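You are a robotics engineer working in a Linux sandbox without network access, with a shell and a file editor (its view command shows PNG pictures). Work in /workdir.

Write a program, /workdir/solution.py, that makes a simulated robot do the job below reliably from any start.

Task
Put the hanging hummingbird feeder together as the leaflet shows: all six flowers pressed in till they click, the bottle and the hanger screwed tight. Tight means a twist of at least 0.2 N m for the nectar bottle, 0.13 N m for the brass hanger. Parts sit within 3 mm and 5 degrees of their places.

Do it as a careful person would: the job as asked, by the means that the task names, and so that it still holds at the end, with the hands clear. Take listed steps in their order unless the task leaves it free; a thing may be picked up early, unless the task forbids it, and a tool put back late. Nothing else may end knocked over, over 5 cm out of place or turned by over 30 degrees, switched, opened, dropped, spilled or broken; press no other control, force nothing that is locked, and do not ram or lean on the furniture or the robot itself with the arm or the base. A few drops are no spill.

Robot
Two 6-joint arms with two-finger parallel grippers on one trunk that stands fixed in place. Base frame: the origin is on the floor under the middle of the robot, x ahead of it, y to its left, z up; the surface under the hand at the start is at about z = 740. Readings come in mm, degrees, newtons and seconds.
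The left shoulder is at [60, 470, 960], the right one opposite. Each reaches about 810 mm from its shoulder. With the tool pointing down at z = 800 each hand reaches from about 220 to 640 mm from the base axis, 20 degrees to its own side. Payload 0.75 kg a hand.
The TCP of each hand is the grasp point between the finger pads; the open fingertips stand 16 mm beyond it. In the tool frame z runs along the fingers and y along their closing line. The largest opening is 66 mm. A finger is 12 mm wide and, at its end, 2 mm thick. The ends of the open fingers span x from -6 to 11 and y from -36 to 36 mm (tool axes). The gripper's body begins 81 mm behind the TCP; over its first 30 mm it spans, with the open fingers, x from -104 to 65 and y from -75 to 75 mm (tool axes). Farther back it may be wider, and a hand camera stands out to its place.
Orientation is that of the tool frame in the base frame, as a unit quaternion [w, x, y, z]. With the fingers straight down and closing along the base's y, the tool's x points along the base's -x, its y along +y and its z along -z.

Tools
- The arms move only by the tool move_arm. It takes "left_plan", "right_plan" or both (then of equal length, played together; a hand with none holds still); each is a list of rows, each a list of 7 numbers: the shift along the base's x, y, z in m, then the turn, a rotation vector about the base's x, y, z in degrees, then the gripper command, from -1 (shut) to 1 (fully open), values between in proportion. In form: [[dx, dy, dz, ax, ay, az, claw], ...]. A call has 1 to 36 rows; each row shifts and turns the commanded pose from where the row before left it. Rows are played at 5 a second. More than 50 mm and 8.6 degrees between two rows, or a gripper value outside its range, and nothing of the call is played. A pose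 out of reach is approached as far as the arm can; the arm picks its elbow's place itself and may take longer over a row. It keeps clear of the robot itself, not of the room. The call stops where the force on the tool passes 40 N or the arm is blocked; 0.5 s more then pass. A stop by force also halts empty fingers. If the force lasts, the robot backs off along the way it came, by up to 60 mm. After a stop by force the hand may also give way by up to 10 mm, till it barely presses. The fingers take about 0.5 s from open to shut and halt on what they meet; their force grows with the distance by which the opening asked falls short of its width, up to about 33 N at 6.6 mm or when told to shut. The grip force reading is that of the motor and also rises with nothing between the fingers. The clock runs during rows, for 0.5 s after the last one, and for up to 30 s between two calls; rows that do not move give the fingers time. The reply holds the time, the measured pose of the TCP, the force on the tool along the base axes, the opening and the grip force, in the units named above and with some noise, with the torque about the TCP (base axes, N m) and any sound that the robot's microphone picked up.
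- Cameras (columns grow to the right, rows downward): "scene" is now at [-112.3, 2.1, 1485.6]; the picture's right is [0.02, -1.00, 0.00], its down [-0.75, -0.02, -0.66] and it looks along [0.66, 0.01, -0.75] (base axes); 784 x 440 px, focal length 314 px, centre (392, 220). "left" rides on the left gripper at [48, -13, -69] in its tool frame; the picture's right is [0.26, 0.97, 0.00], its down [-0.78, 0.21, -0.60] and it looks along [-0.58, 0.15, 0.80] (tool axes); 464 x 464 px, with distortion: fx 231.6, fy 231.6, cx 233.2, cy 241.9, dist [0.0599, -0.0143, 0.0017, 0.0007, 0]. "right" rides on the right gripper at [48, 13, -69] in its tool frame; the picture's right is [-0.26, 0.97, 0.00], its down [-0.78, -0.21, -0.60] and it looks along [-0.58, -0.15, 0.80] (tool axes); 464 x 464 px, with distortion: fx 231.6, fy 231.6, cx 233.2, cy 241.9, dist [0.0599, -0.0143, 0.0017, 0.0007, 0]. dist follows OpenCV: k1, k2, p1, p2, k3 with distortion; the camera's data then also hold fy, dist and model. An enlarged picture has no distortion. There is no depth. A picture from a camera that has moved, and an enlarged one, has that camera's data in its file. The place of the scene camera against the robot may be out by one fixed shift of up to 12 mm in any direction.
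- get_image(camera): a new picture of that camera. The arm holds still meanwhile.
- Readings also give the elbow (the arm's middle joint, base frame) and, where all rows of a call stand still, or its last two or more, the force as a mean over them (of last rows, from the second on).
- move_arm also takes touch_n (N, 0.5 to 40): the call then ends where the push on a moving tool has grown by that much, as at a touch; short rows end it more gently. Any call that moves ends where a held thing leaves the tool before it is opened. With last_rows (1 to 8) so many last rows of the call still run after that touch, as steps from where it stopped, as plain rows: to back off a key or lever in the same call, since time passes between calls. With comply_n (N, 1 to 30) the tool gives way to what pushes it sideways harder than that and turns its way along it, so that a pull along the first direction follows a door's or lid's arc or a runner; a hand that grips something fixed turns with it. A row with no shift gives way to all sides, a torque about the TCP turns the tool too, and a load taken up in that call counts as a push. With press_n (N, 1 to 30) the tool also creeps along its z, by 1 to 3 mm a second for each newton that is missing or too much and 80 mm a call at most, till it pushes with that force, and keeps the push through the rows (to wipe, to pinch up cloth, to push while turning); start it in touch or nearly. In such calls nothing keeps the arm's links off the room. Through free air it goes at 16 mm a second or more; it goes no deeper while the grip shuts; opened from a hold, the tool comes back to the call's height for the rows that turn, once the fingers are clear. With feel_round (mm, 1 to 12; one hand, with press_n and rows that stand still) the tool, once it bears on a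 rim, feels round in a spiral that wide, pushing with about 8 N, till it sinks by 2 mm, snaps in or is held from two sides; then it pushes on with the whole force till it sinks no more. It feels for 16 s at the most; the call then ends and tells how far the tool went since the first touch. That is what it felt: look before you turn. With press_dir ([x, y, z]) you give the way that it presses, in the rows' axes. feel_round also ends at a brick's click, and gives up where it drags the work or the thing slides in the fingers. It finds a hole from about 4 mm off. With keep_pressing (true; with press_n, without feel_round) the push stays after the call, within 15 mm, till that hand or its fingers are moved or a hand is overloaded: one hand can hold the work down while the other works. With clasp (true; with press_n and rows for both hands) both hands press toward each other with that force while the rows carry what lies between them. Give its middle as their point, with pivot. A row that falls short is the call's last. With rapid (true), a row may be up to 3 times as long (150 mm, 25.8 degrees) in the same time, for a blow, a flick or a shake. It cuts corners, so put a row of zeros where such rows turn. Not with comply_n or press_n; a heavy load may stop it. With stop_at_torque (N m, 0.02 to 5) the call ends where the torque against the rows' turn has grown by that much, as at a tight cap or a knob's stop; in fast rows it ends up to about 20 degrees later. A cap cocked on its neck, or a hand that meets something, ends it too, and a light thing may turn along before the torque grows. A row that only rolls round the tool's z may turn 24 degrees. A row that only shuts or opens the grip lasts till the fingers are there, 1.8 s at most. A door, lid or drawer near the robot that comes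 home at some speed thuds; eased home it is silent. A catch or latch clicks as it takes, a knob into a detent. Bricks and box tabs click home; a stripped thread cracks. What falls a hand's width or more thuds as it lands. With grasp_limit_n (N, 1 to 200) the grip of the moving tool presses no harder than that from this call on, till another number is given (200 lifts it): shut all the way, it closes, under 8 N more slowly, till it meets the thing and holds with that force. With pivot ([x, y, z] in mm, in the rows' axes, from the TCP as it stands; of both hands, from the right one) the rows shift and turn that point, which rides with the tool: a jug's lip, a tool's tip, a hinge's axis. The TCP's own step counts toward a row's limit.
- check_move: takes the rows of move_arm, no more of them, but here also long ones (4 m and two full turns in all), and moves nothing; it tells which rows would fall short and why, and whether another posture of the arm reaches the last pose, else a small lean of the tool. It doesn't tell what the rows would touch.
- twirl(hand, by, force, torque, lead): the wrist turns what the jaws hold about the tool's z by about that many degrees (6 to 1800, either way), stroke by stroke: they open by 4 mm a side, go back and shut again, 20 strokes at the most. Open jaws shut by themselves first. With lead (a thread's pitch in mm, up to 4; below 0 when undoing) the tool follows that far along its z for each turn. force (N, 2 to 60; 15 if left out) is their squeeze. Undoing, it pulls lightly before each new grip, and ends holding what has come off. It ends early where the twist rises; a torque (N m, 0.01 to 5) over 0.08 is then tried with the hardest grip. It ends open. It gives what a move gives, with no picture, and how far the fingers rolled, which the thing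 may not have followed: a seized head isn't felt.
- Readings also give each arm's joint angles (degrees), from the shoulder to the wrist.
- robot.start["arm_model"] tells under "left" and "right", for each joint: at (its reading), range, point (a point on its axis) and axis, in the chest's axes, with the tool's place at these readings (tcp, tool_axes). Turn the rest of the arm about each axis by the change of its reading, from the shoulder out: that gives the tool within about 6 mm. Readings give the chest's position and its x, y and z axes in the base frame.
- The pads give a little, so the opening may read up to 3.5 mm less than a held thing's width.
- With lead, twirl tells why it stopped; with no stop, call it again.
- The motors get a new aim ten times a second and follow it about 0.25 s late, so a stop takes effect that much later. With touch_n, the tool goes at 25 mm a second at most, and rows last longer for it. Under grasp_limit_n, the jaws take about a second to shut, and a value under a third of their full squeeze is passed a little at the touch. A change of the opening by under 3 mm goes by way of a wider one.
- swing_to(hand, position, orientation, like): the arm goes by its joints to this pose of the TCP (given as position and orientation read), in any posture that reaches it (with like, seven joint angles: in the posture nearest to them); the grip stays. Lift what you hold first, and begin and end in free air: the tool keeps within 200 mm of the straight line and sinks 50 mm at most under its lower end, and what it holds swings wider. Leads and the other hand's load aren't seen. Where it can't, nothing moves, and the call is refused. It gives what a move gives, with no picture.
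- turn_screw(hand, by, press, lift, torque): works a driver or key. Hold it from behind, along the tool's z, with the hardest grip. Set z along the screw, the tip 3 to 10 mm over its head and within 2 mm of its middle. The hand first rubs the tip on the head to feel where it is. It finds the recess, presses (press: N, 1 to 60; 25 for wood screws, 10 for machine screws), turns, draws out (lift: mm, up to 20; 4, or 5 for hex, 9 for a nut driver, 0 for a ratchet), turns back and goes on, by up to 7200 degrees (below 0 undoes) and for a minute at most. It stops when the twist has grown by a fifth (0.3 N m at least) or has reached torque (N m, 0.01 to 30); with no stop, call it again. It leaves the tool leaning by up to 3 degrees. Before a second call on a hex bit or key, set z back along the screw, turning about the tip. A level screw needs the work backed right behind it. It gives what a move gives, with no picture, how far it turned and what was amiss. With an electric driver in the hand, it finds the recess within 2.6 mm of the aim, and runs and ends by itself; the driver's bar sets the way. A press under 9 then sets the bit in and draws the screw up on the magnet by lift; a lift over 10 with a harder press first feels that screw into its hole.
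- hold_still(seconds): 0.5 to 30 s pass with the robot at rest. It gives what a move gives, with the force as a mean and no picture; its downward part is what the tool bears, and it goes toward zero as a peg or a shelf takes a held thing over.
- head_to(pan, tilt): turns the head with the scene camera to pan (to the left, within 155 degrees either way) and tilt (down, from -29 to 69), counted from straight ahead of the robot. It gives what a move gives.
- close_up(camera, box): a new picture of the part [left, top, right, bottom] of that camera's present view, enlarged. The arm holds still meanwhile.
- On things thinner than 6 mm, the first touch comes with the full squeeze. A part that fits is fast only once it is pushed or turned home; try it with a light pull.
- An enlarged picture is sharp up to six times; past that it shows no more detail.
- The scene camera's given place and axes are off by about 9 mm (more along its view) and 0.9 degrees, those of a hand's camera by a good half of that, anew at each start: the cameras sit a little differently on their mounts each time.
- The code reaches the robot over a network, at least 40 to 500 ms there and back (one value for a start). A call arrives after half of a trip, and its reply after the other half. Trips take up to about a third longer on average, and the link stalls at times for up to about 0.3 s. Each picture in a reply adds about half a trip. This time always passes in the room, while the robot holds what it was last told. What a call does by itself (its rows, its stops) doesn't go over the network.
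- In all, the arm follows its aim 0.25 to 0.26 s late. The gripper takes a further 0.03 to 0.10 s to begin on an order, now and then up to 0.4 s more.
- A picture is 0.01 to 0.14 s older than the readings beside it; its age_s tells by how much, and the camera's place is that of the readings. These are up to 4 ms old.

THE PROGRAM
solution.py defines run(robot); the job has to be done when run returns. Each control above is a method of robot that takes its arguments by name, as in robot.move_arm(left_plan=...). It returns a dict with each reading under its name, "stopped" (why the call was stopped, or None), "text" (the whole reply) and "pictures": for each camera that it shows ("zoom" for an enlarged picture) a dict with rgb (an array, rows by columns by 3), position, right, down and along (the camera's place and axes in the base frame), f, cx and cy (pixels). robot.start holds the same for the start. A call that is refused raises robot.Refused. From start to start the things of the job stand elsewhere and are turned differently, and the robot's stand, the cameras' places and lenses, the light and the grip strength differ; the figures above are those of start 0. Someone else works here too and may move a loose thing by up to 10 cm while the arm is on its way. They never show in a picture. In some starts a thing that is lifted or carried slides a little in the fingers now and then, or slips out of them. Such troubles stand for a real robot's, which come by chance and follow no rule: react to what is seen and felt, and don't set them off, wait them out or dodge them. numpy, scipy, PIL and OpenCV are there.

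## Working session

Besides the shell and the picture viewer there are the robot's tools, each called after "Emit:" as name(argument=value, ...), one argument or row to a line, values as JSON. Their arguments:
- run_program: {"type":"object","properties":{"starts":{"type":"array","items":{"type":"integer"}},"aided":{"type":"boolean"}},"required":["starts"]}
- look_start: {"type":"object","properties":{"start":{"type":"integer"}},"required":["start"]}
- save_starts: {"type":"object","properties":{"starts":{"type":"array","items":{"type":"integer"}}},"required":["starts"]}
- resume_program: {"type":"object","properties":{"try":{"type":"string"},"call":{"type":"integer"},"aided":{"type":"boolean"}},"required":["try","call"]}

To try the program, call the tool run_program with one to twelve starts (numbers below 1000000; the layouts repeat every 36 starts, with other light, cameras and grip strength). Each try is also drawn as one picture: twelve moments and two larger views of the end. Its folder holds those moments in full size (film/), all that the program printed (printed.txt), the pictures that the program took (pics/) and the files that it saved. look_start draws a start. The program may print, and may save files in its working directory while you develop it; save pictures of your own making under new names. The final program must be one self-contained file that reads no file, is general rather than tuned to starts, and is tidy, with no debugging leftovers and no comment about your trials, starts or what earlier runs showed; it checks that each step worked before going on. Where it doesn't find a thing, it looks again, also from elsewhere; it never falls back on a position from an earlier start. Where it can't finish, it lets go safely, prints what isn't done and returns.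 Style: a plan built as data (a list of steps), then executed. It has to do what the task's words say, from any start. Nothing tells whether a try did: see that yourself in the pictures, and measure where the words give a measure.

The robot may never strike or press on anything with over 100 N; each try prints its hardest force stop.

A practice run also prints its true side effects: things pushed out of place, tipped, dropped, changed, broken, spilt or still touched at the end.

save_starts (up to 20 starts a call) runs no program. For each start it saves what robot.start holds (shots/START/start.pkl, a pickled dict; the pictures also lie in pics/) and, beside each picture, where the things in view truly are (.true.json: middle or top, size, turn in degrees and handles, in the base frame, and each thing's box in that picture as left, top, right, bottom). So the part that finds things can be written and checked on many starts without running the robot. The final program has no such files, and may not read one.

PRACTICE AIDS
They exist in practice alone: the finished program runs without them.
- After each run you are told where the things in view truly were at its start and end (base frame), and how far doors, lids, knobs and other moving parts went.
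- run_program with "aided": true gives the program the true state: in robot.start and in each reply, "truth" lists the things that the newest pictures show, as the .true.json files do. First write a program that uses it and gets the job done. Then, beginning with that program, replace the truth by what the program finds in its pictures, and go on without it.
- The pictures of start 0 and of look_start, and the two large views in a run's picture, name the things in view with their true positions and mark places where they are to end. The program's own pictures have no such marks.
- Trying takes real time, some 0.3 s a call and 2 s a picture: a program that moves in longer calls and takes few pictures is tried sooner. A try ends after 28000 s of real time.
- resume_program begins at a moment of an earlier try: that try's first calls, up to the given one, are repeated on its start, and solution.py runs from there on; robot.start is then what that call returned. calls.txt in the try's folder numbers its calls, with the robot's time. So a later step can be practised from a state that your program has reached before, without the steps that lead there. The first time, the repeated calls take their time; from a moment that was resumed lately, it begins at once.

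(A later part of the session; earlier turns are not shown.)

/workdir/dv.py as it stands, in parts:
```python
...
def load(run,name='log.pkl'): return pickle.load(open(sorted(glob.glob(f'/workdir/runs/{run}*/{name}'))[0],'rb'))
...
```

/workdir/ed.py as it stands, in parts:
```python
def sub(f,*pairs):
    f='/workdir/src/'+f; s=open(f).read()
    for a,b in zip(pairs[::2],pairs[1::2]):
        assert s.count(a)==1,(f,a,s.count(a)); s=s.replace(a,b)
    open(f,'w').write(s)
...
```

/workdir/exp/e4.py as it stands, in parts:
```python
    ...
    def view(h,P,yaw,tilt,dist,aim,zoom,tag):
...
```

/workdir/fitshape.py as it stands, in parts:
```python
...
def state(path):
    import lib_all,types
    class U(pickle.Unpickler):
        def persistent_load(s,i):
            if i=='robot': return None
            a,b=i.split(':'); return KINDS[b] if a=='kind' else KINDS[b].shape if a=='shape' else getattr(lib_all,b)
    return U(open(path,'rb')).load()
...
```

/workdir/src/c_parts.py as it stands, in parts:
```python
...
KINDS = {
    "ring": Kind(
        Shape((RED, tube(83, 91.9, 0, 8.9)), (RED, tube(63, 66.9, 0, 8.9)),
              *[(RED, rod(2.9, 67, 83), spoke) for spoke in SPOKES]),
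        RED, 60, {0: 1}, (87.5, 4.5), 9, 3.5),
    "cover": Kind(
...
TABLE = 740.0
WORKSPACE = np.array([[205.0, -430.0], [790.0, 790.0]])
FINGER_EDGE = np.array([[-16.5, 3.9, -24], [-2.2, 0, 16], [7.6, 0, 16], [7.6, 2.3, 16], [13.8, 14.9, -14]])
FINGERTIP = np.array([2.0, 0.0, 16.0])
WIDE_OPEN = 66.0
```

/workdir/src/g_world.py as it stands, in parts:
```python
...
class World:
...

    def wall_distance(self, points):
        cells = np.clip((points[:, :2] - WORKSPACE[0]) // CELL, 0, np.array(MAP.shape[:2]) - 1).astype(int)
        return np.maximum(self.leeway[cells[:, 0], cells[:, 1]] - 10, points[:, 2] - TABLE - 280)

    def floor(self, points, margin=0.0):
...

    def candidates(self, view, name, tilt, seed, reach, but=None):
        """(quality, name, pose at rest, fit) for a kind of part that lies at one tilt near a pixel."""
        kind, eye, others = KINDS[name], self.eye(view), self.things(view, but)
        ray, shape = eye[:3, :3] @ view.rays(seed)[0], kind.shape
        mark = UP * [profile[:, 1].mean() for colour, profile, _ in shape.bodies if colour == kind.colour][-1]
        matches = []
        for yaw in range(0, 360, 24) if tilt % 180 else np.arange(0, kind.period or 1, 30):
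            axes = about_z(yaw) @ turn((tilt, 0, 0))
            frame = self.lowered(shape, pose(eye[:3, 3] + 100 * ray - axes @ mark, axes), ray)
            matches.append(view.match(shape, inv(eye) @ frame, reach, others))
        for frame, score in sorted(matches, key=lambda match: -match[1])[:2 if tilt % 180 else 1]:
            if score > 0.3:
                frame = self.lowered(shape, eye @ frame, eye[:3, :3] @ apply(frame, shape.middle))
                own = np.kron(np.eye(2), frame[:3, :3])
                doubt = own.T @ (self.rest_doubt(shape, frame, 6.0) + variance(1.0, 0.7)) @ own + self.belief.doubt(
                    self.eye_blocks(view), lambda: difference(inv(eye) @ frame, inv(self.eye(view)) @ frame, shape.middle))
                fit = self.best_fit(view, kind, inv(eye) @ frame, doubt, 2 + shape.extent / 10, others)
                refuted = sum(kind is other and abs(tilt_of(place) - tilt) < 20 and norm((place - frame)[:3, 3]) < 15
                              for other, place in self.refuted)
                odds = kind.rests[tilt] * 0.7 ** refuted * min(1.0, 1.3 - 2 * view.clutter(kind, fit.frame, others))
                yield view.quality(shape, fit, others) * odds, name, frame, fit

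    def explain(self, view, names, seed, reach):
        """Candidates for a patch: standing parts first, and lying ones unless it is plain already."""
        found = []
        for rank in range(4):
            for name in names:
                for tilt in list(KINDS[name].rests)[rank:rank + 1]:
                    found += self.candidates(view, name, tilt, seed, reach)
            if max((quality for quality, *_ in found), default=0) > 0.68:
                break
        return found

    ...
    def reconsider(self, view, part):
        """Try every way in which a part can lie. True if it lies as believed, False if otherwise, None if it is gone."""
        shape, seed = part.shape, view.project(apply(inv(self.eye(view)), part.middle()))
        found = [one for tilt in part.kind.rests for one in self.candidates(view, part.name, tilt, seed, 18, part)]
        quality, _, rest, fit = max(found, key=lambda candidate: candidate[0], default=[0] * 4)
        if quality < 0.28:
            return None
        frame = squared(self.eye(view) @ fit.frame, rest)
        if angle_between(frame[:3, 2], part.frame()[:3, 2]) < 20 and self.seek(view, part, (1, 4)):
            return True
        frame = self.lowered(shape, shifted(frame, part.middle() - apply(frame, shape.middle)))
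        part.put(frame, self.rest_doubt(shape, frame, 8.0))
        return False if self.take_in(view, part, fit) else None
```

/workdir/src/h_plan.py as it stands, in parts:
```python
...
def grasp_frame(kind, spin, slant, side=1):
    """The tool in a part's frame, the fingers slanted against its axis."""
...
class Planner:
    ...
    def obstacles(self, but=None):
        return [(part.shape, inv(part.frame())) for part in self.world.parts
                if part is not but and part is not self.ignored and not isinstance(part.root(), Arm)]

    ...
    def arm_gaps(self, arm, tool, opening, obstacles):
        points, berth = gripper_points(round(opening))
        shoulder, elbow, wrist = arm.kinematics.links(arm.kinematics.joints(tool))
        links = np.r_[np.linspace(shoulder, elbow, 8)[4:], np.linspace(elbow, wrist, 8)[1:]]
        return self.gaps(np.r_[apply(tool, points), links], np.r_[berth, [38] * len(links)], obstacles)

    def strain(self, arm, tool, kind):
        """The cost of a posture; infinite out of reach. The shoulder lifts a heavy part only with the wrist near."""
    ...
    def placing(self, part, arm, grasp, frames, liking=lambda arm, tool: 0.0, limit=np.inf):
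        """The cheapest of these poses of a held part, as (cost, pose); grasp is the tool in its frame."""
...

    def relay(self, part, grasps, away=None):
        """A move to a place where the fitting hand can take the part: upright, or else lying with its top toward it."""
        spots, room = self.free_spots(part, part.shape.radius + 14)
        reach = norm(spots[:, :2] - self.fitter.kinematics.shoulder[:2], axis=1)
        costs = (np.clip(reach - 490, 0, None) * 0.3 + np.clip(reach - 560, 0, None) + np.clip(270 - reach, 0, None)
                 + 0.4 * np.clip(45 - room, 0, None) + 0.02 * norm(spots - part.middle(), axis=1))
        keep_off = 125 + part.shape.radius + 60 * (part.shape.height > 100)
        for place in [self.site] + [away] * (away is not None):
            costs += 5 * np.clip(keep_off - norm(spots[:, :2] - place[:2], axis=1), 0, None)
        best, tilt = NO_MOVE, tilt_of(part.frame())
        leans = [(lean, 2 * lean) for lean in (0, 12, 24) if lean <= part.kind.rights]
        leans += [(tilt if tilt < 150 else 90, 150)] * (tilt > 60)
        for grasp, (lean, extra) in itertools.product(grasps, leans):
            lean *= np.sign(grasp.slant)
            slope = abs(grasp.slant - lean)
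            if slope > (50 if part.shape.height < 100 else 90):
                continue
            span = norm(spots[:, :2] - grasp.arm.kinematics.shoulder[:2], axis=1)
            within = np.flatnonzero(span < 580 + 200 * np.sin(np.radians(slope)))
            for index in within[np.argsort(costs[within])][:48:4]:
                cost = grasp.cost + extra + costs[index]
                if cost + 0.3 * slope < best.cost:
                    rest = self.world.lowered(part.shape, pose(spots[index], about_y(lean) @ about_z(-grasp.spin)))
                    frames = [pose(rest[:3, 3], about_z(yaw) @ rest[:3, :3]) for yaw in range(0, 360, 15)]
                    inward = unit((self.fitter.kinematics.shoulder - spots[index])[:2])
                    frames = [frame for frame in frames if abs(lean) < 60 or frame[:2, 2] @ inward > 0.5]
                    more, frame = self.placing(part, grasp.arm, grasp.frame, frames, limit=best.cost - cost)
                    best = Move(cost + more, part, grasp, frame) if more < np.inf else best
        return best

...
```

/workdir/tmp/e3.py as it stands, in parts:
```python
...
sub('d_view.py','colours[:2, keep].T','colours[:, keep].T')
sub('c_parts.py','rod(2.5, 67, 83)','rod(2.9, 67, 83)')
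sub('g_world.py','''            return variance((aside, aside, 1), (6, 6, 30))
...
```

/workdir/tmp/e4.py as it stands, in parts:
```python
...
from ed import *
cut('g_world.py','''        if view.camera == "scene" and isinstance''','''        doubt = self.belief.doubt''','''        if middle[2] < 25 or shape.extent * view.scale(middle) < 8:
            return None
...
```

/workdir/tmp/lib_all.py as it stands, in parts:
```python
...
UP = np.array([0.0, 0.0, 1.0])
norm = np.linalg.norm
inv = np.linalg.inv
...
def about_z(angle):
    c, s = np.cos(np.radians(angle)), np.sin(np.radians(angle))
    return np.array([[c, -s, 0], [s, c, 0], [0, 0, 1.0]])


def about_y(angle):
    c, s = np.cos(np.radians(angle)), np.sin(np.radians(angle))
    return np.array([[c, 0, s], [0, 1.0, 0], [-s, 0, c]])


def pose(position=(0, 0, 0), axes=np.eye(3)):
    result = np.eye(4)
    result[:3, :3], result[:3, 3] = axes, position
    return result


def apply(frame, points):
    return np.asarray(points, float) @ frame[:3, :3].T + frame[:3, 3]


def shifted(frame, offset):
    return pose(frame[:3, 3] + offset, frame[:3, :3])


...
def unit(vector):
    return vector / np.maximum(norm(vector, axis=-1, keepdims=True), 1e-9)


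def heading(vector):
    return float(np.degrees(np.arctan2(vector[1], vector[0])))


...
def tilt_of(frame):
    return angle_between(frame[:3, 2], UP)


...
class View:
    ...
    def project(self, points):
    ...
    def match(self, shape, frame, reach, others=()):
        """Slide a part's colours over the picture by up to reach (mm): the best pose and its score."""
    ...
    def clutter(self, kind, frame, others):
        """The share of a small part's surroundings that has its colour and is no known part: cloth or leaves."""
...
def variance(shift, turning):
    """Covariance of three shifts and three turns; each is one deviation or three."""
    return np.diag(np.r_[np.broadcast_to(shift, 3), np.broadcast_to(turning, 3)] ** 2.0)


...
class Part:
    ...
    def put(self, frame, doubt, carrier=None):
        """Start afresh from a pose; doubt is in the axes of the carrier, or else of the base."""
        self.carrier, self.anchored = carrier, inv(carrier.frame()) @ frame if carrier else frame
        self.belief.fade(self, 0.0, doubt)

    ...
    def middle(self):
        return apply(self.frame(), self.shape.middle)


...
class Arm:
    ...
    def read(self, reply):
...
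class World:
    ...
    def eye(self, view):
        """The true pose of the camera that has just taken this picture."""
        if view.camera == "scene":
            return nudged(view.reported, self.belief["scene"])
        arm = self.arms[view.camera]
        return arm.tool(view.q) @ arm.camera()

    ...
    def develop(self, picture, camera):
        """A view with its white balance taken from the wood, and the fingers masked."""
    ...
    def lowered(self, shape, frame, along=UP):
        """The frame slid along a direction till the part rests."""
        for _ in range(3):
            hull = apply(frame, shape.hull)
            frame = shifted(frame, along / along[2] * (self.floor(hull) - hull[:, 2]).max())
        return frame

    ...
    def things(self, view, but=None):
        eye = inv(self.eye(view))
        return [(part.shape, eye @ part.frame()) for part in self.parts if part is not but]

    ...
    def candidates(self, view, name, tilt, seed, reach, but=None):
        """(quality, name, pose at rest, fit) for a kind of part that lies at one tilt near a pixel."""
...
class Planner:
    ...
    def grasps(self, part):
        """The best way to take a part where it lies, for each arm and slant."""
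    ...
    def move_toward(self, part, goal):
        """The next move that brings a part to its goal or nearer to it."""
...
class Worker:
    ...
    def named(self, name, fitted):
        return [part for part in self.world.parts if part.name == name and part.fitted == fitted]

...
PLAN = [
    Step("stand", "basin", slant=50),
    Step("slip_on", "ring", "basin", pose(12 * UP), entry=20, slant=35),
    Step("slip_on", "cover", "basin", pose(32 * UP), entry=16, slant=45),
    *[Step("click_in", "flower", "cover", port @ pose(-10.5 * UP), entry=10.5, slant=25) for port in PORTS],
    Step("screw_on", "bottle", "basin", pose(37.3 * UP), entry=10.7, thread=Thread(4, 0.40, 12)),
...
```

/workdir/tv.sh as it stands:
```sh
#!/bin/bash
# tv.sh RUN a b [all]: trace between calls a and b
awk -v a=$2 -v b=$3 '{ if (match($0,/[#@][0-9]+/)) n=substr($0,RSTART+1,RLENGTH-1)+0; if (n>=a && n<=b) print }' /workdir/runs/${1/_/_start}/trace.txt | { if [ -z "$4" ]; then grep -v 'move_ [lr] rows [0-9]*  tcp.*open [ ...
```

```bash
cd /workdir && cat lk.py; python3 lk.py 029_3:76,182,203,320,343,412,460,556,563 && grep -v '^    #\|^      ' runs/029_start3/trace.txt | sed -n '/@166/,/@320/p' | grep -v 'look#' | cut -c1-110 | head -60
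```

```text
import sys,cv2,glob,numpy as np
# lk.py RUN:n,n,.. ...  -> tmp/m.png ; a trailing z crops the middle
ims=[]
for a in sys.argv[1:]:
    r,ns=a.split(':'); r=r.replace('_','_start')
    for n in ns.split(','):
        z=n.endswith('z'); n=int(n.rstrip('z'))
        f=min(glob.glob(f'runs/{r}/look*.jpg'),key=lambda f:abs(int(f[-8:-4])-n)); im=cv2.imread(f); h,w=im.shape[:2]
        if z: im=im[110:330,135:355].copy(); cv2.putText(im,f[-8:-4],(2,12),0,.4,(255,255,255),1)
        ims.append(cv2.resize(im,(400,400),interpolation=cv2.INTER_AREA if not z else cv2.INTER_CUBIC) if w<500 else cv2.resize(im[60:800,300:1800],(800,400),interpolation=cv2.INTER_AREA))
rows=[[]]
for im in ims:
    if sum(i.shape[1] for i in rows[-1])+im.shape[1]>1600: rows.append([])
    rows[-1].append(im)
W=max(sum(i.shape[1] for i in r) for r in rows)
cv2.imwrite('tmp/m.png',np.vstack([np.pad(np.hstack(r),((0,0),(0,W-sum(i.shape[1] for i in r)),(0,0))) for r in rows]))
= TROUBLE @166 in pick: the flower is not where it was
recover   @166 cpu 118
let_go @166 cpu 118
allow_for_drop flower @170 cpu 118
survey @170 cpu 118
click_in flower @179 cpu 141
examine flower @179 cpu 141
  EXAM#182 True was 180 0:0.20 47:0.26 47:0.37 180:0.66 90:0.27 90:0.25 -> [-6.0,5.1,0.0] tilt 179.9/180
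pick flower left spin 288 slant -126 cost 70 @182 cpu 154
set_down flower  @193 cpu 156
release flower @197 cpu 157
examine flower @200 cpu 157
  EXAM#203 True was 88 0:0.13 47:0.21 47:0.22 180:0.14 90:0.47 90:0.43 -> [-5.4,3.1,0.1] tilt 88.9/90
pick flower left spin -62 slant -89 cost 3 @203 cpu 162
set_down flower  @214 cpu 165
release flower @218 cpu 165
examine flower @221 cpu 166
  EXAM#224 True was 88 0:0.12 47:0.20 47:0.21 180:0.15 90:0.43 90:0.51 -> [-5.6,3.7,-0.5] tilt 89.7/90
pick flower left spin -57 slant -90 cost 4 @224 cpu 172
set_down flower  @234 cpu 174
release flower @238 cpu 174
examine flower @241 cpu 175
  EXAM#244 True was 90 0:0.12 47:0.22 47:0.19 180:0.14 90:0.44 90:0.48 -> [-4.8,4.4,-0.3] tilt 89.8/90
pick flower left spin -61 slant -90 cost 4 @244 cpu 180
set_down flower  @256 cpu 183
release flower @260 cpu 183
examine flower @263 cpu 184
  EXAM#266 True was 89 0:0.13 47:0.19 47:0.20 180:0.14 90:0.48 90:0.54 -> [-5.3,3.9,-0.3] tilt 89.8/90
pick flower left spin -57 slant -90 cost 4 @266 cpu 189
set_down flower  @277 cpu 191
release flower @281 cpu 192
examine flower @284 cpu 193
  EXAM#287 True was 89 0:0.15 47:0.20 47:0.21 180:0.14 90:0.43 90:0.47 -> [-4.9,3.3,-0.4] tilt 89.9/90
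pick flower left spin -59 slant -90 cost 4 @287 cpu 199
set_down flower  @297 cpu 201
release flower @301 cpu 202
= TROUBLE @304 in click_in: the flower is out of reach
recover   @304 cpu 203
let_go @304 cpu 203
allow_for_drop flower @308 cpu 203
survey @308 cpu 203
click_in flower @317 cpu 222
examine flower @317 cpu 222
  EXAM#320 None was 49 0:0.21 47:0.20 47:0.21 180:0.13 90:0.20 90:0.14 -> [-9.1,6.4,-1.9] tilt 48.8/90
= TROUBLE @320 in examine: the flower is not where it was
```

View /workdir/tmp/m.png

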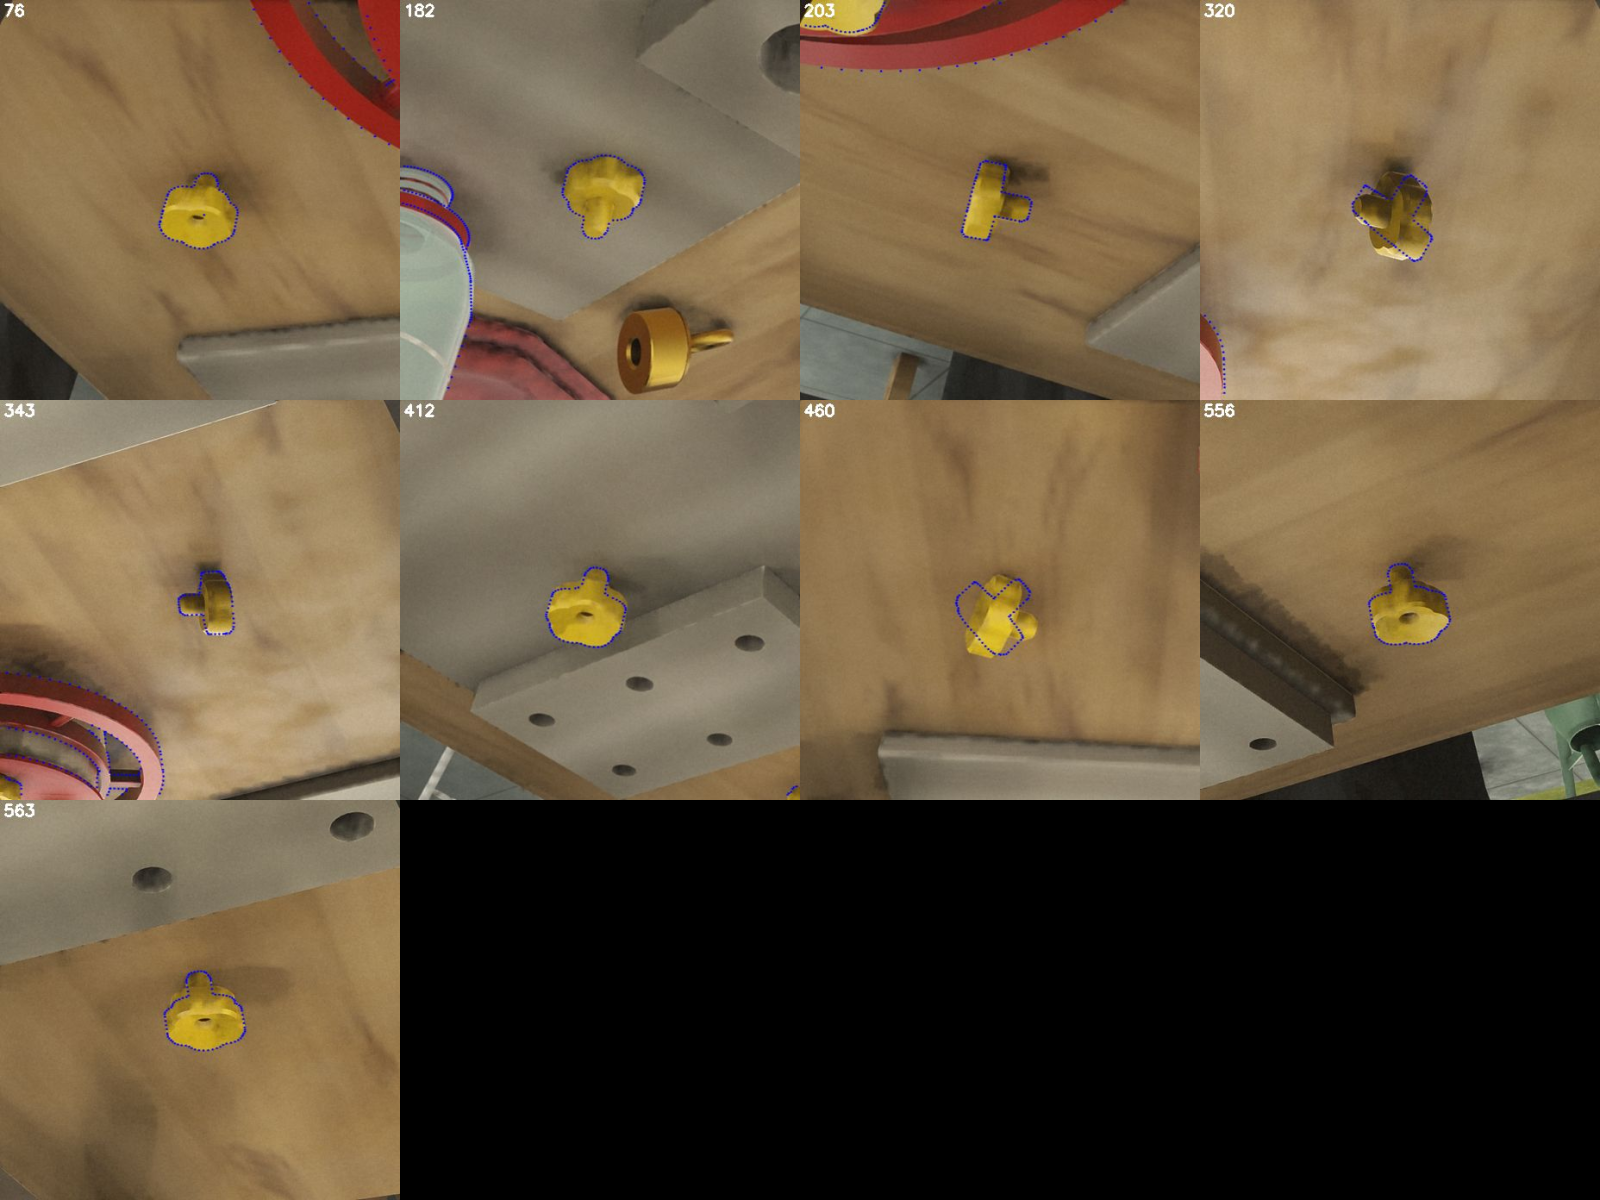

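```bash
cd /workdir && cat > exams.py <<'EOF'
from fitshape import *
import lib_all,re,json
from PIL import Image
def exams(pattern='029'):
    for d in sorted(glob.glob(f'runs/{pattern}_start*')):
        T=open(d+'/trace.txt').read(); cps=[int(x) for x in re.findall(r'CHECKPOINT (\d+)',T)]
        Z={int(os.path.basename(f).split('_')[0]):f for f in glob.glob(d+'/pics/*_zoom.json')}
        Z=[Z[k] for k in sorted(Z) if json.load(open(Z[k]))['position'][2]<1300]
        E=re.findall(r'EXAM#(\d+) .*-> (\S+) tilt [\d.]+/(\d+)',T)
        assert len(E)==len(Z),(d,len(E),len(Z))
        for (n,miss,tilt),f in zip(E,Z):
            n=int(n); w,i=state(f'{d}/state{max(c for c in cps if c<=n)}.pkl'); W=w.world
            hand=re.findall(rf'look#{n-1} (\w)',T)[0]; hand={'l':'left','r':'right'}[hand]
            pic=dict(json.load(open(f)),rgb=np.array(Image.open(f[:-4]+'png').convert('RGB')))
            W.arms[hand].opening=66; W.refuted=[]
            v=W.develop(pic,hand); c=v.size/2
            P=min((p for p in W.parts if p.name=='flower' and not p.fitted),key=lambda p:norm(v.project(apply(inv(W.eye(v)),p.middle()))-c))
            yield f"{d.split('start')[1]}:{n}",int(tilt),W,v,P,c
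if __name__=='__main__':
    def one(a):
        tag,tilt,W,v,P,c=a; o=[]
        for t in P.kind.rests:
            C=list(W.candidates(v,'flower',t,c,18,P))
            if C:
                q,_,fr,fit=max(C,key=lambda x:x[0]); o.append((q/P.kind.rests[t],t,fit.support,v.match(P.shape,fit.frame,0,W.things(v,P))[1]))
        o.sort(reverse=True); ok=o and abs(o[0][1]-tilt)<10
        return f"{tag:6} true {tilt:3} {'ok ' if ok else 'BAD'} "+' '.join(f'{t}:{q:.2f}({s:.2f},{m:.2f})' for q,t,s,m in o[:3] if q>.3*o[0][0])
    A=list(exams()); 
    import multiprocessing as mp
    def g(i): return one(A[i])
    with mp.Pool(os.cpu_count()) as p: print('\n'.join(p.map(g,range(len(A)))))
EOF
nproc; time python3 exams.py
```

```text
2
0:108  true   0 ok  0:0.73(0.91,0.81) 47:0.64(0.72,0.90) 90:0.46(0.54,0.85)
0:132  true   0 ok  0:0.77(0.94,0.81) 47:0.51(0.57,0.90) 90:0.47(0.53,0.89)
0:161  true   0 ok  0:0.75(0.94,0.80) 47:0.63(0.69,0.92) 180:0.62(0.72,0.86)
0:184  true   0 ok  0:0.60(0.87,0.69) 90:0.28(0.48,0.58) 47:0.26(0.41,0.63)
0:210  true   0 ok  0:0.52(0.92,0.84) 47:0.40(0.65,0.90) 90:0.32(0.49,0.89)
0:232  true   0 ok  0:0.63(0.87,0.73) 47:0.30(0.46,0.65) 90:0.30(0.46,0.64)
0:261  true   0 ok  0:0.47(0.79,0.60) 47:0.23(0.42,0.54) 90:0.19(0.43,0.43)
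0:282  true   0 ok  0:0.56(0.85,0.66) 47:0.28(0.48,0.59) 90:0.28(0.46,0.61)
0:314  true   0 ok  0:0.61(0.84,0.73) 47:0.54(0.73,0.74) 90:0.32(0.48,0.68)
0:335  true   0 ok  0:0.58(0.91,0.64) 90:0.30(0.51,0.60) 47:0.27(0.43,0.62)
2:77   true   0 ok  0:0.79(0.97,0.81) 47:0.70(0.77,0.91) 90:0.47(0.55,0.85)
2:102  true   0 ok  0:0.80(0.96,0.83) 47:0.66(0.73,0.90) 90:0.46(0.53,0.87)
2:124  true  46 ok  47:0.32(0.89,0.91)
2:145  true   0 ok  0:0.84(0.97,0.86) 47:0.61(0.66,0.92) 90:0.41(0.47,0.87)
2:170  true   0 ok  0:0.83(0.97,0.86) 47:0.65(0.72,0.89) 90:0.51(0.59,0.86)
2:174  true   0 ok  0:0.61(0.81,0.75) 47:0.54(0.73,0.74) 180:0.47(0.69,0.68)
2:195  true   0 ok  0:0.73(0.84,0.86) 90:0.45(0.56,0.80) 180:0.43(0.53,0.81)
2:198  true   0 ok  0:0.65(0.89,0.73) 47:0.45(0.62,0.73) 180:0.45(0.63,0.72)
2:228  true   0 ok  0:0.84(0.97,0.87) 47:0.65(0.74,0.87) 90:0.59(0.68,0.86)
2:232  true   0 ok  0:0.64(0.89,0.72) 47:0.50(0.69,0.72) 90:0.29(0.42,0.70)
2:255  true   0 ok  0:0.84(0.95,0.88) 47:0.56(0.66,0.86) 90:0.54(0.65,0.83)
2:258  true   0 ok  0:0.66(0.92,0.71) 47:0.51(0.72,0.71) 180:0.47(0.67,0.70)
2:289  true   0 ok  0:0.82(0.92,0.89) 90:0.58(0.66,0.88) 47:0.58(0.67,0.87)
2:293  true   0 ok  0:0.65(0.89,0.73) 90:0.30(0.45,0.66) 180:0.29(0.42,0.69)
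2:314  true   0 ok  0:0.82(0.95,0.86) 47:0.66(0.76,0.86) 90:0.48(0.58,0.82)
2:317  true   0 ok  0:0.63(0.87,0.72) 180:0.54(0.78,0.70) 90:0.41(0.58,0.70)
2:363  true   0 ok  0:0.77(0.92,0.84) 47:0.67(0.76,0.89) 90:0.55(0.63,0.87)
2:386  true   0 BAD 
3:76   true   0 ok  0:0.80(0.96,0.83) 47:0.63(0.70,0.90) 90:0.50(0.57,0.88)
3:104  true   0 ok  0:0.78(0.96,0.82) 47:0.69(0.76,0.91) 180:0.64(0.74,0.87)
3:131  true   0 ok  0:0.78(0.92,0.84) 47:0.62(0.68,0.91) 180:0.61(0.70,0.87)
3:160  true   0 ok  0:0.74(0.90,0.82) 180:0.65(0.74,0.87) 47:0.61(0.68,0.89)
3:182  true 180 ok  180:0.86(0.90,0.96) 90:0.38(0.46,0.84) 47:0.35(0.42,0.83)
3:203  true  90 ok  90:0.75(0.86,0.88) 47:0.24(0.34,0.70)
3:224  true  90 ok  90:0.77(0.84,0.92) 47:0.24(0.32,0.74)
3:244  true  90 ok  90:0.79(0.85,0.92) 47:0.24(0.33,0.74)
3:266  true  90 ok  90:0.83(0.89,0.93) 47:0.25(0.34,0.74)
3:287  true  90 ok  90:0.75(0.82,0.92)
3:320  true  90 ok  90:0.48(0.69,0.70) 47:0.25(0.37,0.68) 0:0.22(0.32,0.69)
3:336  true  90 ok  90:0.58(0.68,0.85) 47:0.47(0.62,0.75) 0:0.34(0.52,0.65)
3:339  true  90 ok  90:0.83(0.91,0.91) 47:0.34(0.42,0.81) 180:0.32(0.40,0.80)
3:343  true  90 ok  90:0.53(0.78,0.67) 47:0.23(0.38,0.61) 180:0.20(0.35,0.57)
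3:359  true  90 ok  90:0.59(0.69,0.87) 47:0.48(0.65,0.73) 180:0.31(0.37,0.84)
3:362  true  90 ok  90:0.90(0.97,0.93) 47:0.35(0.49,0.72) 180:0.33(0.41,0.80)
3:366  true  90 ok  90:0.49(0.75,0.65) 47:0.23(0.41,0.55) 180:0.18(0.31,0.58)
3:382  true  90 ok  90:0.57(0.66,0.86) 47:0.47(0.62,0.77) 0:0.37(0.54,0.68)
3:385  true  90 ok  90:0.84(0.91,0.93) 47:0.36(0.44,0.82) 180:0.34(0.42,0.81)
3:401  true  90 ok  90:0.59(0.68,0.86) 47:0.47(0.65,0.73) 180:0.34(0.41,0.83)
3:404  true  90 ok  90:0.91(0.96,0.95) 47:0.68(0.79,0.86) 180:0.36(0.42,0.86)
3:408  true  90 ok  90:0.52(0.69,0.74) 47:0.35(0.65,0.53) 180:0.27(0.37,0.72)
3:412  true   0 ok  0:0.78(0.94,0.83) 180:0.66(0.75,0.88) 47:0.63(0.69,0.92)
3:415  true   0 ok  0:0.81(0.96,0.84) 180:0.66(0.74,0.88) 47:0.62(0.68,0.90)
3:419  true   0 ok  0:0.50(0.77,0.65) 180:0.34(0.57,0.60) 90:0.32(0.52,0.61)
3:460  true  90 ok  90:0.77(0.83,0.93) 47:0.24(0.31,0.78)
3:476  true  90 ok  90:0.77(0.83,0.93) 47:0.27(0.35,0.79)
3:492  true  90 ok  90:0.79(0.85,0.94) 47:0.28(0.36,0.79)
3:508  true  90 ok  90:0.78(0.83,0.93) 47:0.28(0.36,0.79)
3:524  true  90 ok  90:0.57(0.67,0.85) 47:0.47(0.67,0.71) 180:0.32(0.39,0.83)
3:540  true  90 ok  90:0.76(0.82,0.93) 47:0.28(0.36,0.79)
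3:556  true   0 ok  0:0.83(0.90,0.92) 47:0.65(0.73,0.89) 180:0.58(0.70,0.83)
3:559  true   0 ok  0:0.67(0.89,0.75) 180:0.54(0.76,0.71) 90:0.41(0.56,0.72)
3:563  true   0 ok  0:0.73(0.95,0.77) 47:0.69(0.77,0.91) 90:0.42(0.49,0.85)
3:587  true  47 BAD 90:0.81(0.87,0.92) 47:0.79(0.86,0.92) 180:0.65(0.76,0.85)
3:591  true  47 ok  47:0.74(0.80,0.92) 180:0.46(0.59,0.78) 0:0.35(0.49,0.71)
3:594  true  47 ok  47:0.71(0.76,0.92) 90:0.22(0.31,0.72) 180:0.21(0.30,0.70)
3:610  true  90 ok  90:0.57(0.67,0.85) 47:0.47(0.63,0.74) 180:0.33(0.41,0.82)
6:74   true   0 BAD 47:0.63(0.73,0.87) 180:0.63(0.72,0.88) 0:0.59(0.72,0.82)
6:99   true   0 ok  0:0.74(0.91,0.81) 90:0.39(0.52,0.74) 180:0.35(0.49,0.71)
6:127  true   0 ok  0:0.71(0.94,0.76) 47:0.55(0.71,0.77) 90:0.35(0.48,0.73)
6:149  true   0 ok  0:0.76(0.92,0.83) 47:0.55(0.63,0.88) 90:0.47(0.55,0.87)
6:177  true   0 ok  0:0.65(0.81,0.81) 47:0.52(0.67,0.78) 180:0.51(0.69,0.75)
6:209  true   0 ok  0:0.80(0.96,0.83) 47:0.52(0.59,0.88) 90:0.47(0.54,0.87)
6:232  true   0 ok  0:0.79(0.97,0.82) 180:0.57(0.76,0.75) 90:0.41(0.57,0.73)
6:265  true   0 ok  0:0.76(0.95,0.80) 180:0.57(0.71,0.80) 47:0.56(0.69,0.81)
6:290  true   0 ok  0:0.80(0.99,0.81) 47:0.45(0.58,0.78) 90:0.39(0.51,0.76)
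6:319  true   0 ok  0:0.76(0.95,0.80) 180:0.57(0.73,0.77) 47:0.56(0.71,0.78)
6:339  true   0 ok  0:0.77(0.97,0.79) 180:0.60(0.79,0.76) 90:0.45(0.60,0.74)
6:361  true 180 ok  180:0.71(0.94,0.76) 90:0.31(0.46,0.67) 47:0.28(0.49,0.56)
6:364  true 180 ok  180:0.87(0.95,0.92) 90:0.44(0.54,0.80) 47:0.36(0.46,0.79)
6:388  true  90 ok  90:0.66(0.72,0.92) 47:0.29(0.42,0.69)
6:410  true  90 ok  90:0.80(0.86,0.93) 47:0.26(0.35,0.74)
6:440  true  46 ok  47:0.62(0.68,0.91) 90:0.60(0.66,0.91) 0:0.38(0.44,0.87)
6:443  true  46 ok  47:0.67(0.76,0.88) 90:0.26(0.39,0.67) 180:0.25(0.39,0.65)
6:479  true   0 ok  0:0.67(0.96,0.69) 90:0.32(0.51,0.62) 47:0.25(0.43,0.59)
real	1m42.019s
user	3m12.398s
sys	0m0.388s
```

```bash
cd /workdir && grep -h EXAM runs/029_start2/trace.txt | cut -c1-60 | head -8; grep '^pick flower\|TROUBLE\|^set_down' runs/029_start6/trace.txt | sed -n '14,40p' | cut -c1-90; cat > t22.py <<'EOF'
from fitshape import *
import re
T=open('runs/029_start3/trace.txt').read(); cps=[int(x) for x in re.findall(r'CHECKPOINT (\d+)',T)]
w,i=state(f'runs/029_start3/state{max(c for c in cps if c<=170)}.pkl'); W=w.world; P=w.planner
p=min(w.named('flower',False),key=lambda p:norm(p.middle()[:2]-(386,-20))); print(P.fitter.hand,P.site)
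import lib_all
goal=w.goal(lib_all.PLAN[i])
for tilt in (90,47,180):
  for yaw in (0,90,180,270):
    for spin in (0,18):
        f=W.lowered(p.shape,pose((284,208,760),about_z(yaw)@about_y(tilt)@about_z(spin))); p.put(f,variance(1,1))
        G=P.grasps(p); m=P.move_toward(p,goal)
        print(tilt,yaw,spin,[(round(g.slant),round(g.cost)) for g in G if abs(g.slant)<=(50 if tilt<100 else 140) and g.arm.hand=='left'][:5],'->',round(m.cost) if m.part else None, m.part and (m.grasp.arm.hand,round(m.grasp.slant),m.stop is not None and round(tilt_of(m.stop))))
    if tilt==180: break
EOF
python3 t22.py
```

```text
  EXAM#77 True was 0 0:0.79 47:0.54 47:0.63 180:0.25 90:0.23
  EXAM#102 True was 0 0:0.80 47:0.57 47:0.60 180:0.24 90:0.2
  EXAM#124 True was 45 0:0.07 47:0.28 47:0.29 180:0.03 90:0.
  EXAM#145 True was 0 0:0.84 47:0.52 47:0.62 180:0.26 90:0.2
  EXAM#170 True was 0 0:0.83 47:0.54 47:0.52 180:0.28 90:0.3
  EXAM#174 True was 2 0:0.62 47:0.43 47:0.45 180:0.35 90:0.1
  EXAM#195 True was 0 0:0.71 47:0.30 47:0.49 180:0.32 90:0.3
  EXAM#198 True was 0 0:0.65 47:0.40 47:0.23 180:0.35 90:0.1
pick flower right spin 36 slant 0 cost 1 @319 cpu 187
set_down flower  @329 cpu 188
pick flower left spin 336 slant 0 cost 3 @339 cpu 198
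= TROUBLE @345 in pick: the flower is not where it was
pick flower left spin 336 slant -131 cost 50 @364 cpu 226
set_down flower  @376 cpu 227
pick flower left spin 7 slant -91 cost 3 @388 cpu 232
set_down flower  @400 cpu 233
pick flower left spin 6 slant -90 cost 4 @410 cpu 236
set_down flower  @421 cpu 237
= TROUBLE @424 in set_down: the left arm was stopped: stopped in row 4 (left hand): the he
pick flower left spin 108 slant -34 cost 19 @443 cpu 256
set_down flower  @455 cpu 257
= TROUBLE @463 in examine: the left arm was stopped: stopped in row 19 (left hand): the ar
pick flower left spin 96 slant 0 cost 1 @479 cpu 266
set_down moat  @641 cpu 299
left [421.34 297.02 739.98]
90 0 0 [] -> 157 ('left', 90, 90)
90 0 18 [] -> 159 ('left', 90, 90)
90 90 0 [(-46, 34), (46, 34), (-41, 85)] -> 52 ('left', -46, 0)
90 90 18 [(-46, 37), (46, 37), (-41, 88)] -> 54 ('left', -46, 0)
90 180 0 [] -> 155 ('left', -90, 90)
90 180 18 [] -> 158 ('left', -90, 90)
90 270 0 [(-46, 28), (-41, 30), (-36, 54)] -> 45 ('left', -46, 0)
90 270 18 [(-46, 30), (-41, 32), (-36, 58)] -> 47 ('left', -46, 0)
47 0 0 [(47, 2), (35, 6), (-35, 8), (-47, 9), (-23, 12)] -> 37 ('left', -13, False)
47 0 18 [(47, 2), (35, 5), (-35, 8), (-47, 8), (-23, 12)] -> 36 ('left', -13, False)
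47 90 0 [(-47, 2), (47, 4), (13, 13), (8, 13), (-35, 14)] -> 28 ('left', 8, False)
47 90 18 [(-47, 2), (47, 4), (13, 13), (8, 13), (-35, 14)] -> 28 ('left', 8, False)
47 180 0 [(-47, 2), (47, 9)] -> 25 ('left', -47, 0)
47 180 18 [(-47, 2), (47, 8)] -> 24 ('left', -47, 0)
47 270 0 [(47, 2), (-47, 4), (35, 5), (-35, 8), (23, 9)] -> 32 ('left', -3, False)
47 270 18 [(47, 2), (-47, 4), (35, 5), (-35, 8), (23, 9)] -> 32 ('left', -3, False)
180 0 0 [(-136, 55), (-131, 60)] -> 230 ('left', -131, 90)
180 0 18 [(-136, 53), (-131, 58), (-126, 114)] -> 228 ('left', -131, 90)
```

```bash
cd /workdir && W=200 ./tv.sh 029_6 455 468 all; grep -n '^46[2-4]\|^ *46[2-4]' runs/029_start6/calls.txt | cut -c1-200; python3 - <<'EOF'
import pickle,glob,os
print(os.listdir('/workdir/runs/029_start6')[:0], [f for f in os.listdir('/workdir/runs/029_start6') if not f.startswith(('look','snap'))])
EOF
```

```text
look#455 l FLO*
flo [2.3,1.1,-1.8] tilt 49.7/50
set_down flower @455
#456 l rows 13 tcp [330.9,677.3,788.5] F [-3,-3,1] T 0.02 open 21.3 
look#457 l FLO*
flo [1.7,-0.5,-2] tilt 0.1/1
#458 l rows 4 tcp [331.1,679.4,770.4] F [-2,-2,1] T -0.01 open 21.3 
#459 l rows 5 tcp [330.2,679.8,761.6] F [-1,-2,2] T -0.03 open 21.3 
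release flower @459
#460 l rows 2 tcp [330.3,680.7,761.1] F [-1,-2,2] T 0.01 open 32.2 
#461 l rows 5 tcp [344,695.3,786.7] F [-0,-1,-2] T 0.00 open 32.2 
look#462 l FLO
flo [1.3,1,-0] tilt 0.0/0
examine flower @462
#463 l rows 32 tcp [367,752.5,783.5] F [-0,-0,-0] T -0.04 open 66.0 the left wrist leant on something, up to 41 N hardest press of base, trunk or arm so far: 35 N stopped in row 19: the arm was blocke
= TROUBLE @463 in examine: the left arm was stopped in row 19 (left hand): the arm was blocked (hand on something outside); the commanded pose is now the measured one
recover @463
let_go @463
#464 l rows 2 tcp [367,752.5,783.6] F [-0,0,-0] T -0.05 open 66.0 hardest press of base, trunk or arm so far: 35 N
#465 l rows 6 tcp [373.3,748.7,802.4] F [2,2,-1] T -0.03 open 66.0 the left wrist leant on something, up to 31 N hardest press of base, trunk or arm so far: 35 N stopped in row 6: the arm was blocked 
#466 l rows 2 tcp [373.2,748.7,802.2] F [2,2,0] T 0.03 open 66.0 hardest press of base, trunk or arm so far: 35 N
#467 r rows 2 tcp [268.4,-536,1103.2] F [-0,0,0] T -0.02 open 66.0 hardest press of base, trunk or arm so far: 35 N
allow_for_drop flower @467
survey @467
#468 l rows 18 tcp [272,542.6,1095.8] F [1,1,2] T 0.03 open 66.0 hardest press of base, trunk or arm so far: 35 N
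462:462 983.4 s get_image
463:463 988.6 s move_arm
464:464 989.6 s move_arm
[] ['state677.pkl', 'film', 'state124.pkl', 'state0.pkl', 'calls.txt', 'state23.pkl', 'solution.py', 'trace.txt', 'printed.txt', 'state173.pkl', 'state47.pkl', 'state505.pkl', 'state71.pkl', 'state205.pkl', 'pics', 'state315.pkl', 'state624.pkl', 'state260.pkl', 'film.png']
```

```bash
cd /workdir && ls runs/029_start6/film | head -20; python3 - <<'EOF'
import cv2,glob,numpy as np
a=cv2.imread(sorted(glob.glob('runs/029_start6/pics/*_scene.png'))[-1]); b=cv2.imread('runs/029_start6/look0462.jpg')
F=sorted(glob.glob('runs/029_start6/film/*.png')); c=cv2.imread(F[7]); c=cv2.resize(c,(int(c.shape[1]*440/c.shape[0]),440))
cv2.imwrite('tmp/m.png',np.hstack([a,c]))
EOF
```

```text
00_0s.png
01_60s.png
02_132s.png
03_204s.png
04_293s.png
05_426s.png
06_658s.png
07_905s.png
08_1052s.png
09_1238s.png
10_1524s.png
11_1692s.png
```

View /workdir/tmp/m.png

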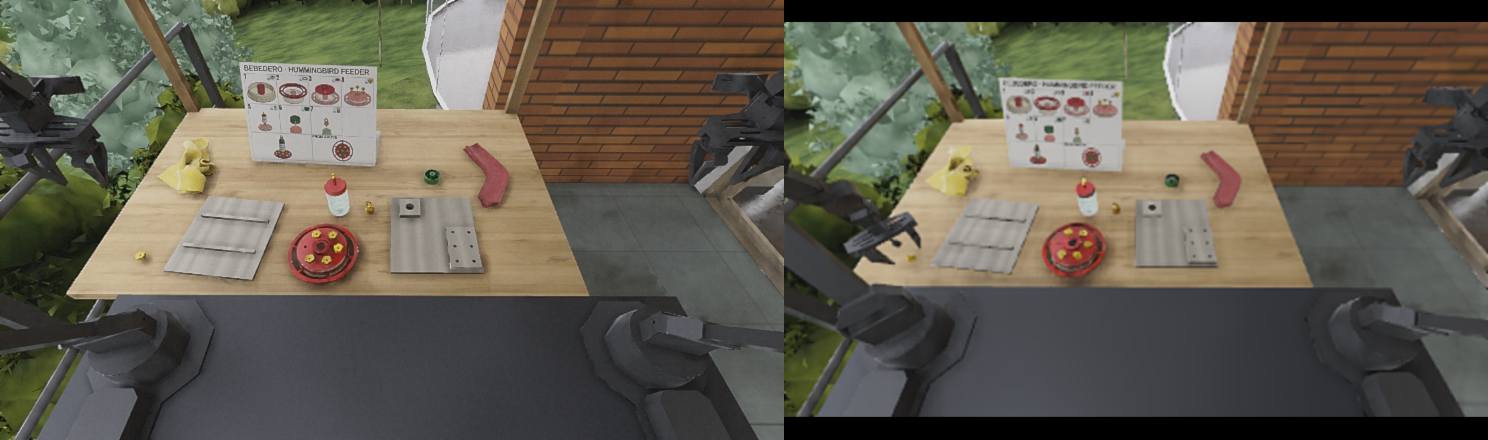

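```bash
cd /workdir && W=130 ./tv.sh 029_2 167 175 all | grep -v '^ *flo\|^ *bas\|^ *rin' | head -14; cat > tmp/e.py <<'EOF'
from ed import *
sub('c_parts.py', 'FINGER_EDGE =', 'SIDES = (-700.0, 810.0)\nFINGER_EDGE =')
sub('g_world.py', '''    def wall_distance(self, points):
''', '''    def wall_distance(self, points):
        """How far points are from the tall things at the back, and from the unknown beside the table."""
''', '''        return np.maximum(self.leeway[cells[:, 0], cells[:, 1]] - 10, points[:, 2] - TABLE - 280)
''', '''        back = np.maximum(self.leeway[cells[:, 0], cells[:, 1]] - 10, points[:, 2] - TABLE - 280)
        return np.min([back, points[:, 1] - SIDES[0], SIDES[1] - points[:, 1]], axis=0)
''', '''        """(quality, name, pose at rest, fit) for a kind of part that lies at one tilt near a pixel."""
        kind, eye, others = KINDS[name], self.eye(view), self.things(view, but)
''', '''        """(quality, pose at rest, fit) for a kind of part that lies at one tilt near a pixel."""
        eye, others = self.eye(view), self.things(view, but)
''', 'def candidates(self, view, name, tilt,', 'def candidates(self, view, kind, tilt,',
'''                refuted = sum(kind is other and abs(tilt_of(place) - tilt) < 20 and norm((place - frame)[:3, 3]) < 15
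                              for other, place in self.refuted)
                odds = kind.rests[tilt] * 0.7 ** refuted * min(1.0, 1.3 - 2 * view.clutter(kind, fit.frame, others))
                yield view.quality(shape, fit, others) * odds, name, frame, fit
''', '''                yield view.quality(shape, fit, others), frame, fit

    def odds(self, view, kind, tilt, rest, fit):
        """What speaks against a candidate: a rare way to lie, like colours round it, a closer look in vain."""
        refuted = sum(kind is other and abs(tilt_of(place) - tilt) < 20 and norm((place - rest)[:3, 3]) < 15
                      for other, place in self.refuted)
        return kind.rests[tilt] * 0.7 ** refuted * min(1.0, 1.3 - 2 * view.clutter(kind, fit.frame, self.things(view)))
''', '''                    found += self.candidates(view, name, tilt, seed, reach)
''', '''                    found += [(quality * self.odds(view, KINDS[name], tilt, rest, fit), name, rest, fit)
                              for quality, rest, fit in self.candidates(view, KINDS[name], tilt, seed, reach)]
''', '''self.candidates(view, part.name, tilt, seed, 18, part)]
        quality, _, rest, fit = max(found, key=lambda candidate: candidate[0], default=[0] * 4)
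        if quality < 0.28:
''', '''self.candidates(view, part.kind, tilt, seed, 18, part)]
        quality, rest, fit = max(found, key=lambda one: one[0] * one[2].support ** 2, default=[0] * 3)
        if quality < 0.33:
''')
sub('h_plan.py', '''        for grasp, (lean, extra) in itertools.product(grasps, leans):
''', '''        for (lean, extra), grasp in itertools.product(leans, grasps):
''', '''                    inward = unit((self.fitter.kinematics.shoulder - spots[index])[:2])
                    frames = [frame for frame in frames if abs(lean) < 60 or frame[:2, 2] @ inward > 0.5]
                    more, frame = self.placing(part, grasp.arm, grasp.frame, frames, limit=best.cost - cost)
''', '''                    if abs(lean) > 60:
                        frames = [frame for frame in frames[::2] if self.can_be_stood(part, frame)]
                    more, frame = self.placing(part, grasp.arm, grasp.frame, frames, limit=best.cost - cost)
''', '''    def relay(self, part, grasps, away=None):
        """A move to a place where the fitting hand can take the part: upright, or else lying with its top toward it."""
''', '''    def can_be_stood(self, part, frame):
        """Whether the fitting hand could come at a part that lies like this from the side of its top."""
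        tool = shifted(frame @ grasp_frame(part.kind, heading(frame[2, :3]), 50 - tilt_of(frame)), 20 * UP)
        return (self.strain(self.fitter, tool, part.kind) < 30
                and self.arm_gaps(self.fitter, tool, WIDE_OPEN, self.obstacles(part)).min() > 8)

    def relay(self, part, grasps, away=None):
        """A move to a place where the fitting hand can take the part: upright, or else lying so that it can be stood."""
''')
EOF
PYTHONPATH=. python3 tmp/e.py && python3 mk.py exp/trace.py exp/full.py && python3 -c "import dv" && time python3 t22.py | cut -c1-120 && python3 t19.py 028_3 435 hanger 1 | tail -1
```

```text
look#167 l RIN bot COV FLO
= flower ok 99-167 r43z776t0 r43z776t0
CHECKPOINT 167 flower
click_in flower @167
examine flower @167
#168 l rows 19 tcp [460.7,296,862.7] F [4,-2,-1] T 0.02 open 66.0 
look#169 l RIN BOT COV MOA FLO FLO FLO
EXAM#170 True was 0 0:0.83 47:0.54 47:0.52 180:0.28 90:0.33 90:0.33 -> [-0.6,2,0.7] tilt 0.2/0
examine flower @170
#171 l rows 19 tcp [272.2,539.5,1098.9] F [3,1,2] T 0.03 open 66.0 
#172 r rows 20 tcp [430.2,-295.9,809.4] F [-2,-2,1] T 0.00 open 66.0 
look#173 r HAN FLO FLO FLO
EXAM#174 True was 2 0:0.62 47:0.43 47:0.45 180:0.35 90:0.14 90:0.21 -> [2.5,2.8,0.2] tilt 1.5/0
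pick flower right spin 96 slant 24 cost 13 @174
left [421.34 297.02 739.98]
90 0 0 [] -> 155 ('left', 90, 90)
90 0 18 [] -> 158 ('left', 90, 90)
90 90 0 [(-46, 34), (46, 34), (-41, 85)] -> 52 ('left', -46, 0)
90 90 18 [(-46, 37), (46, 37), (-41, 88)] -> 54 ('left', -46, 0)
90 180 0 [] -> 155 ('left', -90, 90)
90 180 18 [] -> 158 ('left', -90, 90)
90 270 0 [(-46, 28), (-41, 30), (-36, 54)] -> 45 ('left', -46, 0)
90 270 18 [(-46, 30), (-41, 32), (-36, 58)] -> 47 ('left', -46, 0)
47 0 0 [(47, 2), (35, 6), (-35, 8), (-47, 9), (-23, 12)] -> 37 ('left', -13, False)
47 0 18 [(47, 2), (35, 5), (-35, 8), (-47, 8), (-23, 12)] -> 36 ('left', -13, False)
47 90 0 [(-47, 2), (47, 4), (13, 13), (8, 13), (-35, 14)] -> 28 ('left', 8, False)
47 90 18 [(-47, 2), (47, 4), (13, 13), (8, 13), (-35, 14)] -> 28 ('left', 8, False)
47 180 0 [(-47, 2), (47, 9)] -> 25 ('left', -47, 0)
47 180 18 [(-47, 2), (47, 8)] -> 24 ('left', -47, 0)
47 270 0 [(47, 2), (-47, 4), (35, 5), (-35, 8), (23, 9)] -> 32 ('left', -3, False)
47 270 18 [(47, 2), (-47, 4), (35, 5), (-35, 8), (23, 9)] -> 32 ('left', -3, False)
180 0 0 [(-136, 55), (-131, 60)] -> 246 ('left', -131, 90)
180 0 18 [(-136, 53), (-131, 58), (-126, 114)] -> 244 ('left', -131, 90)
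174.33868655518282
real	1m1.753s
user	1m1.838s
sys	0m0.092s
```

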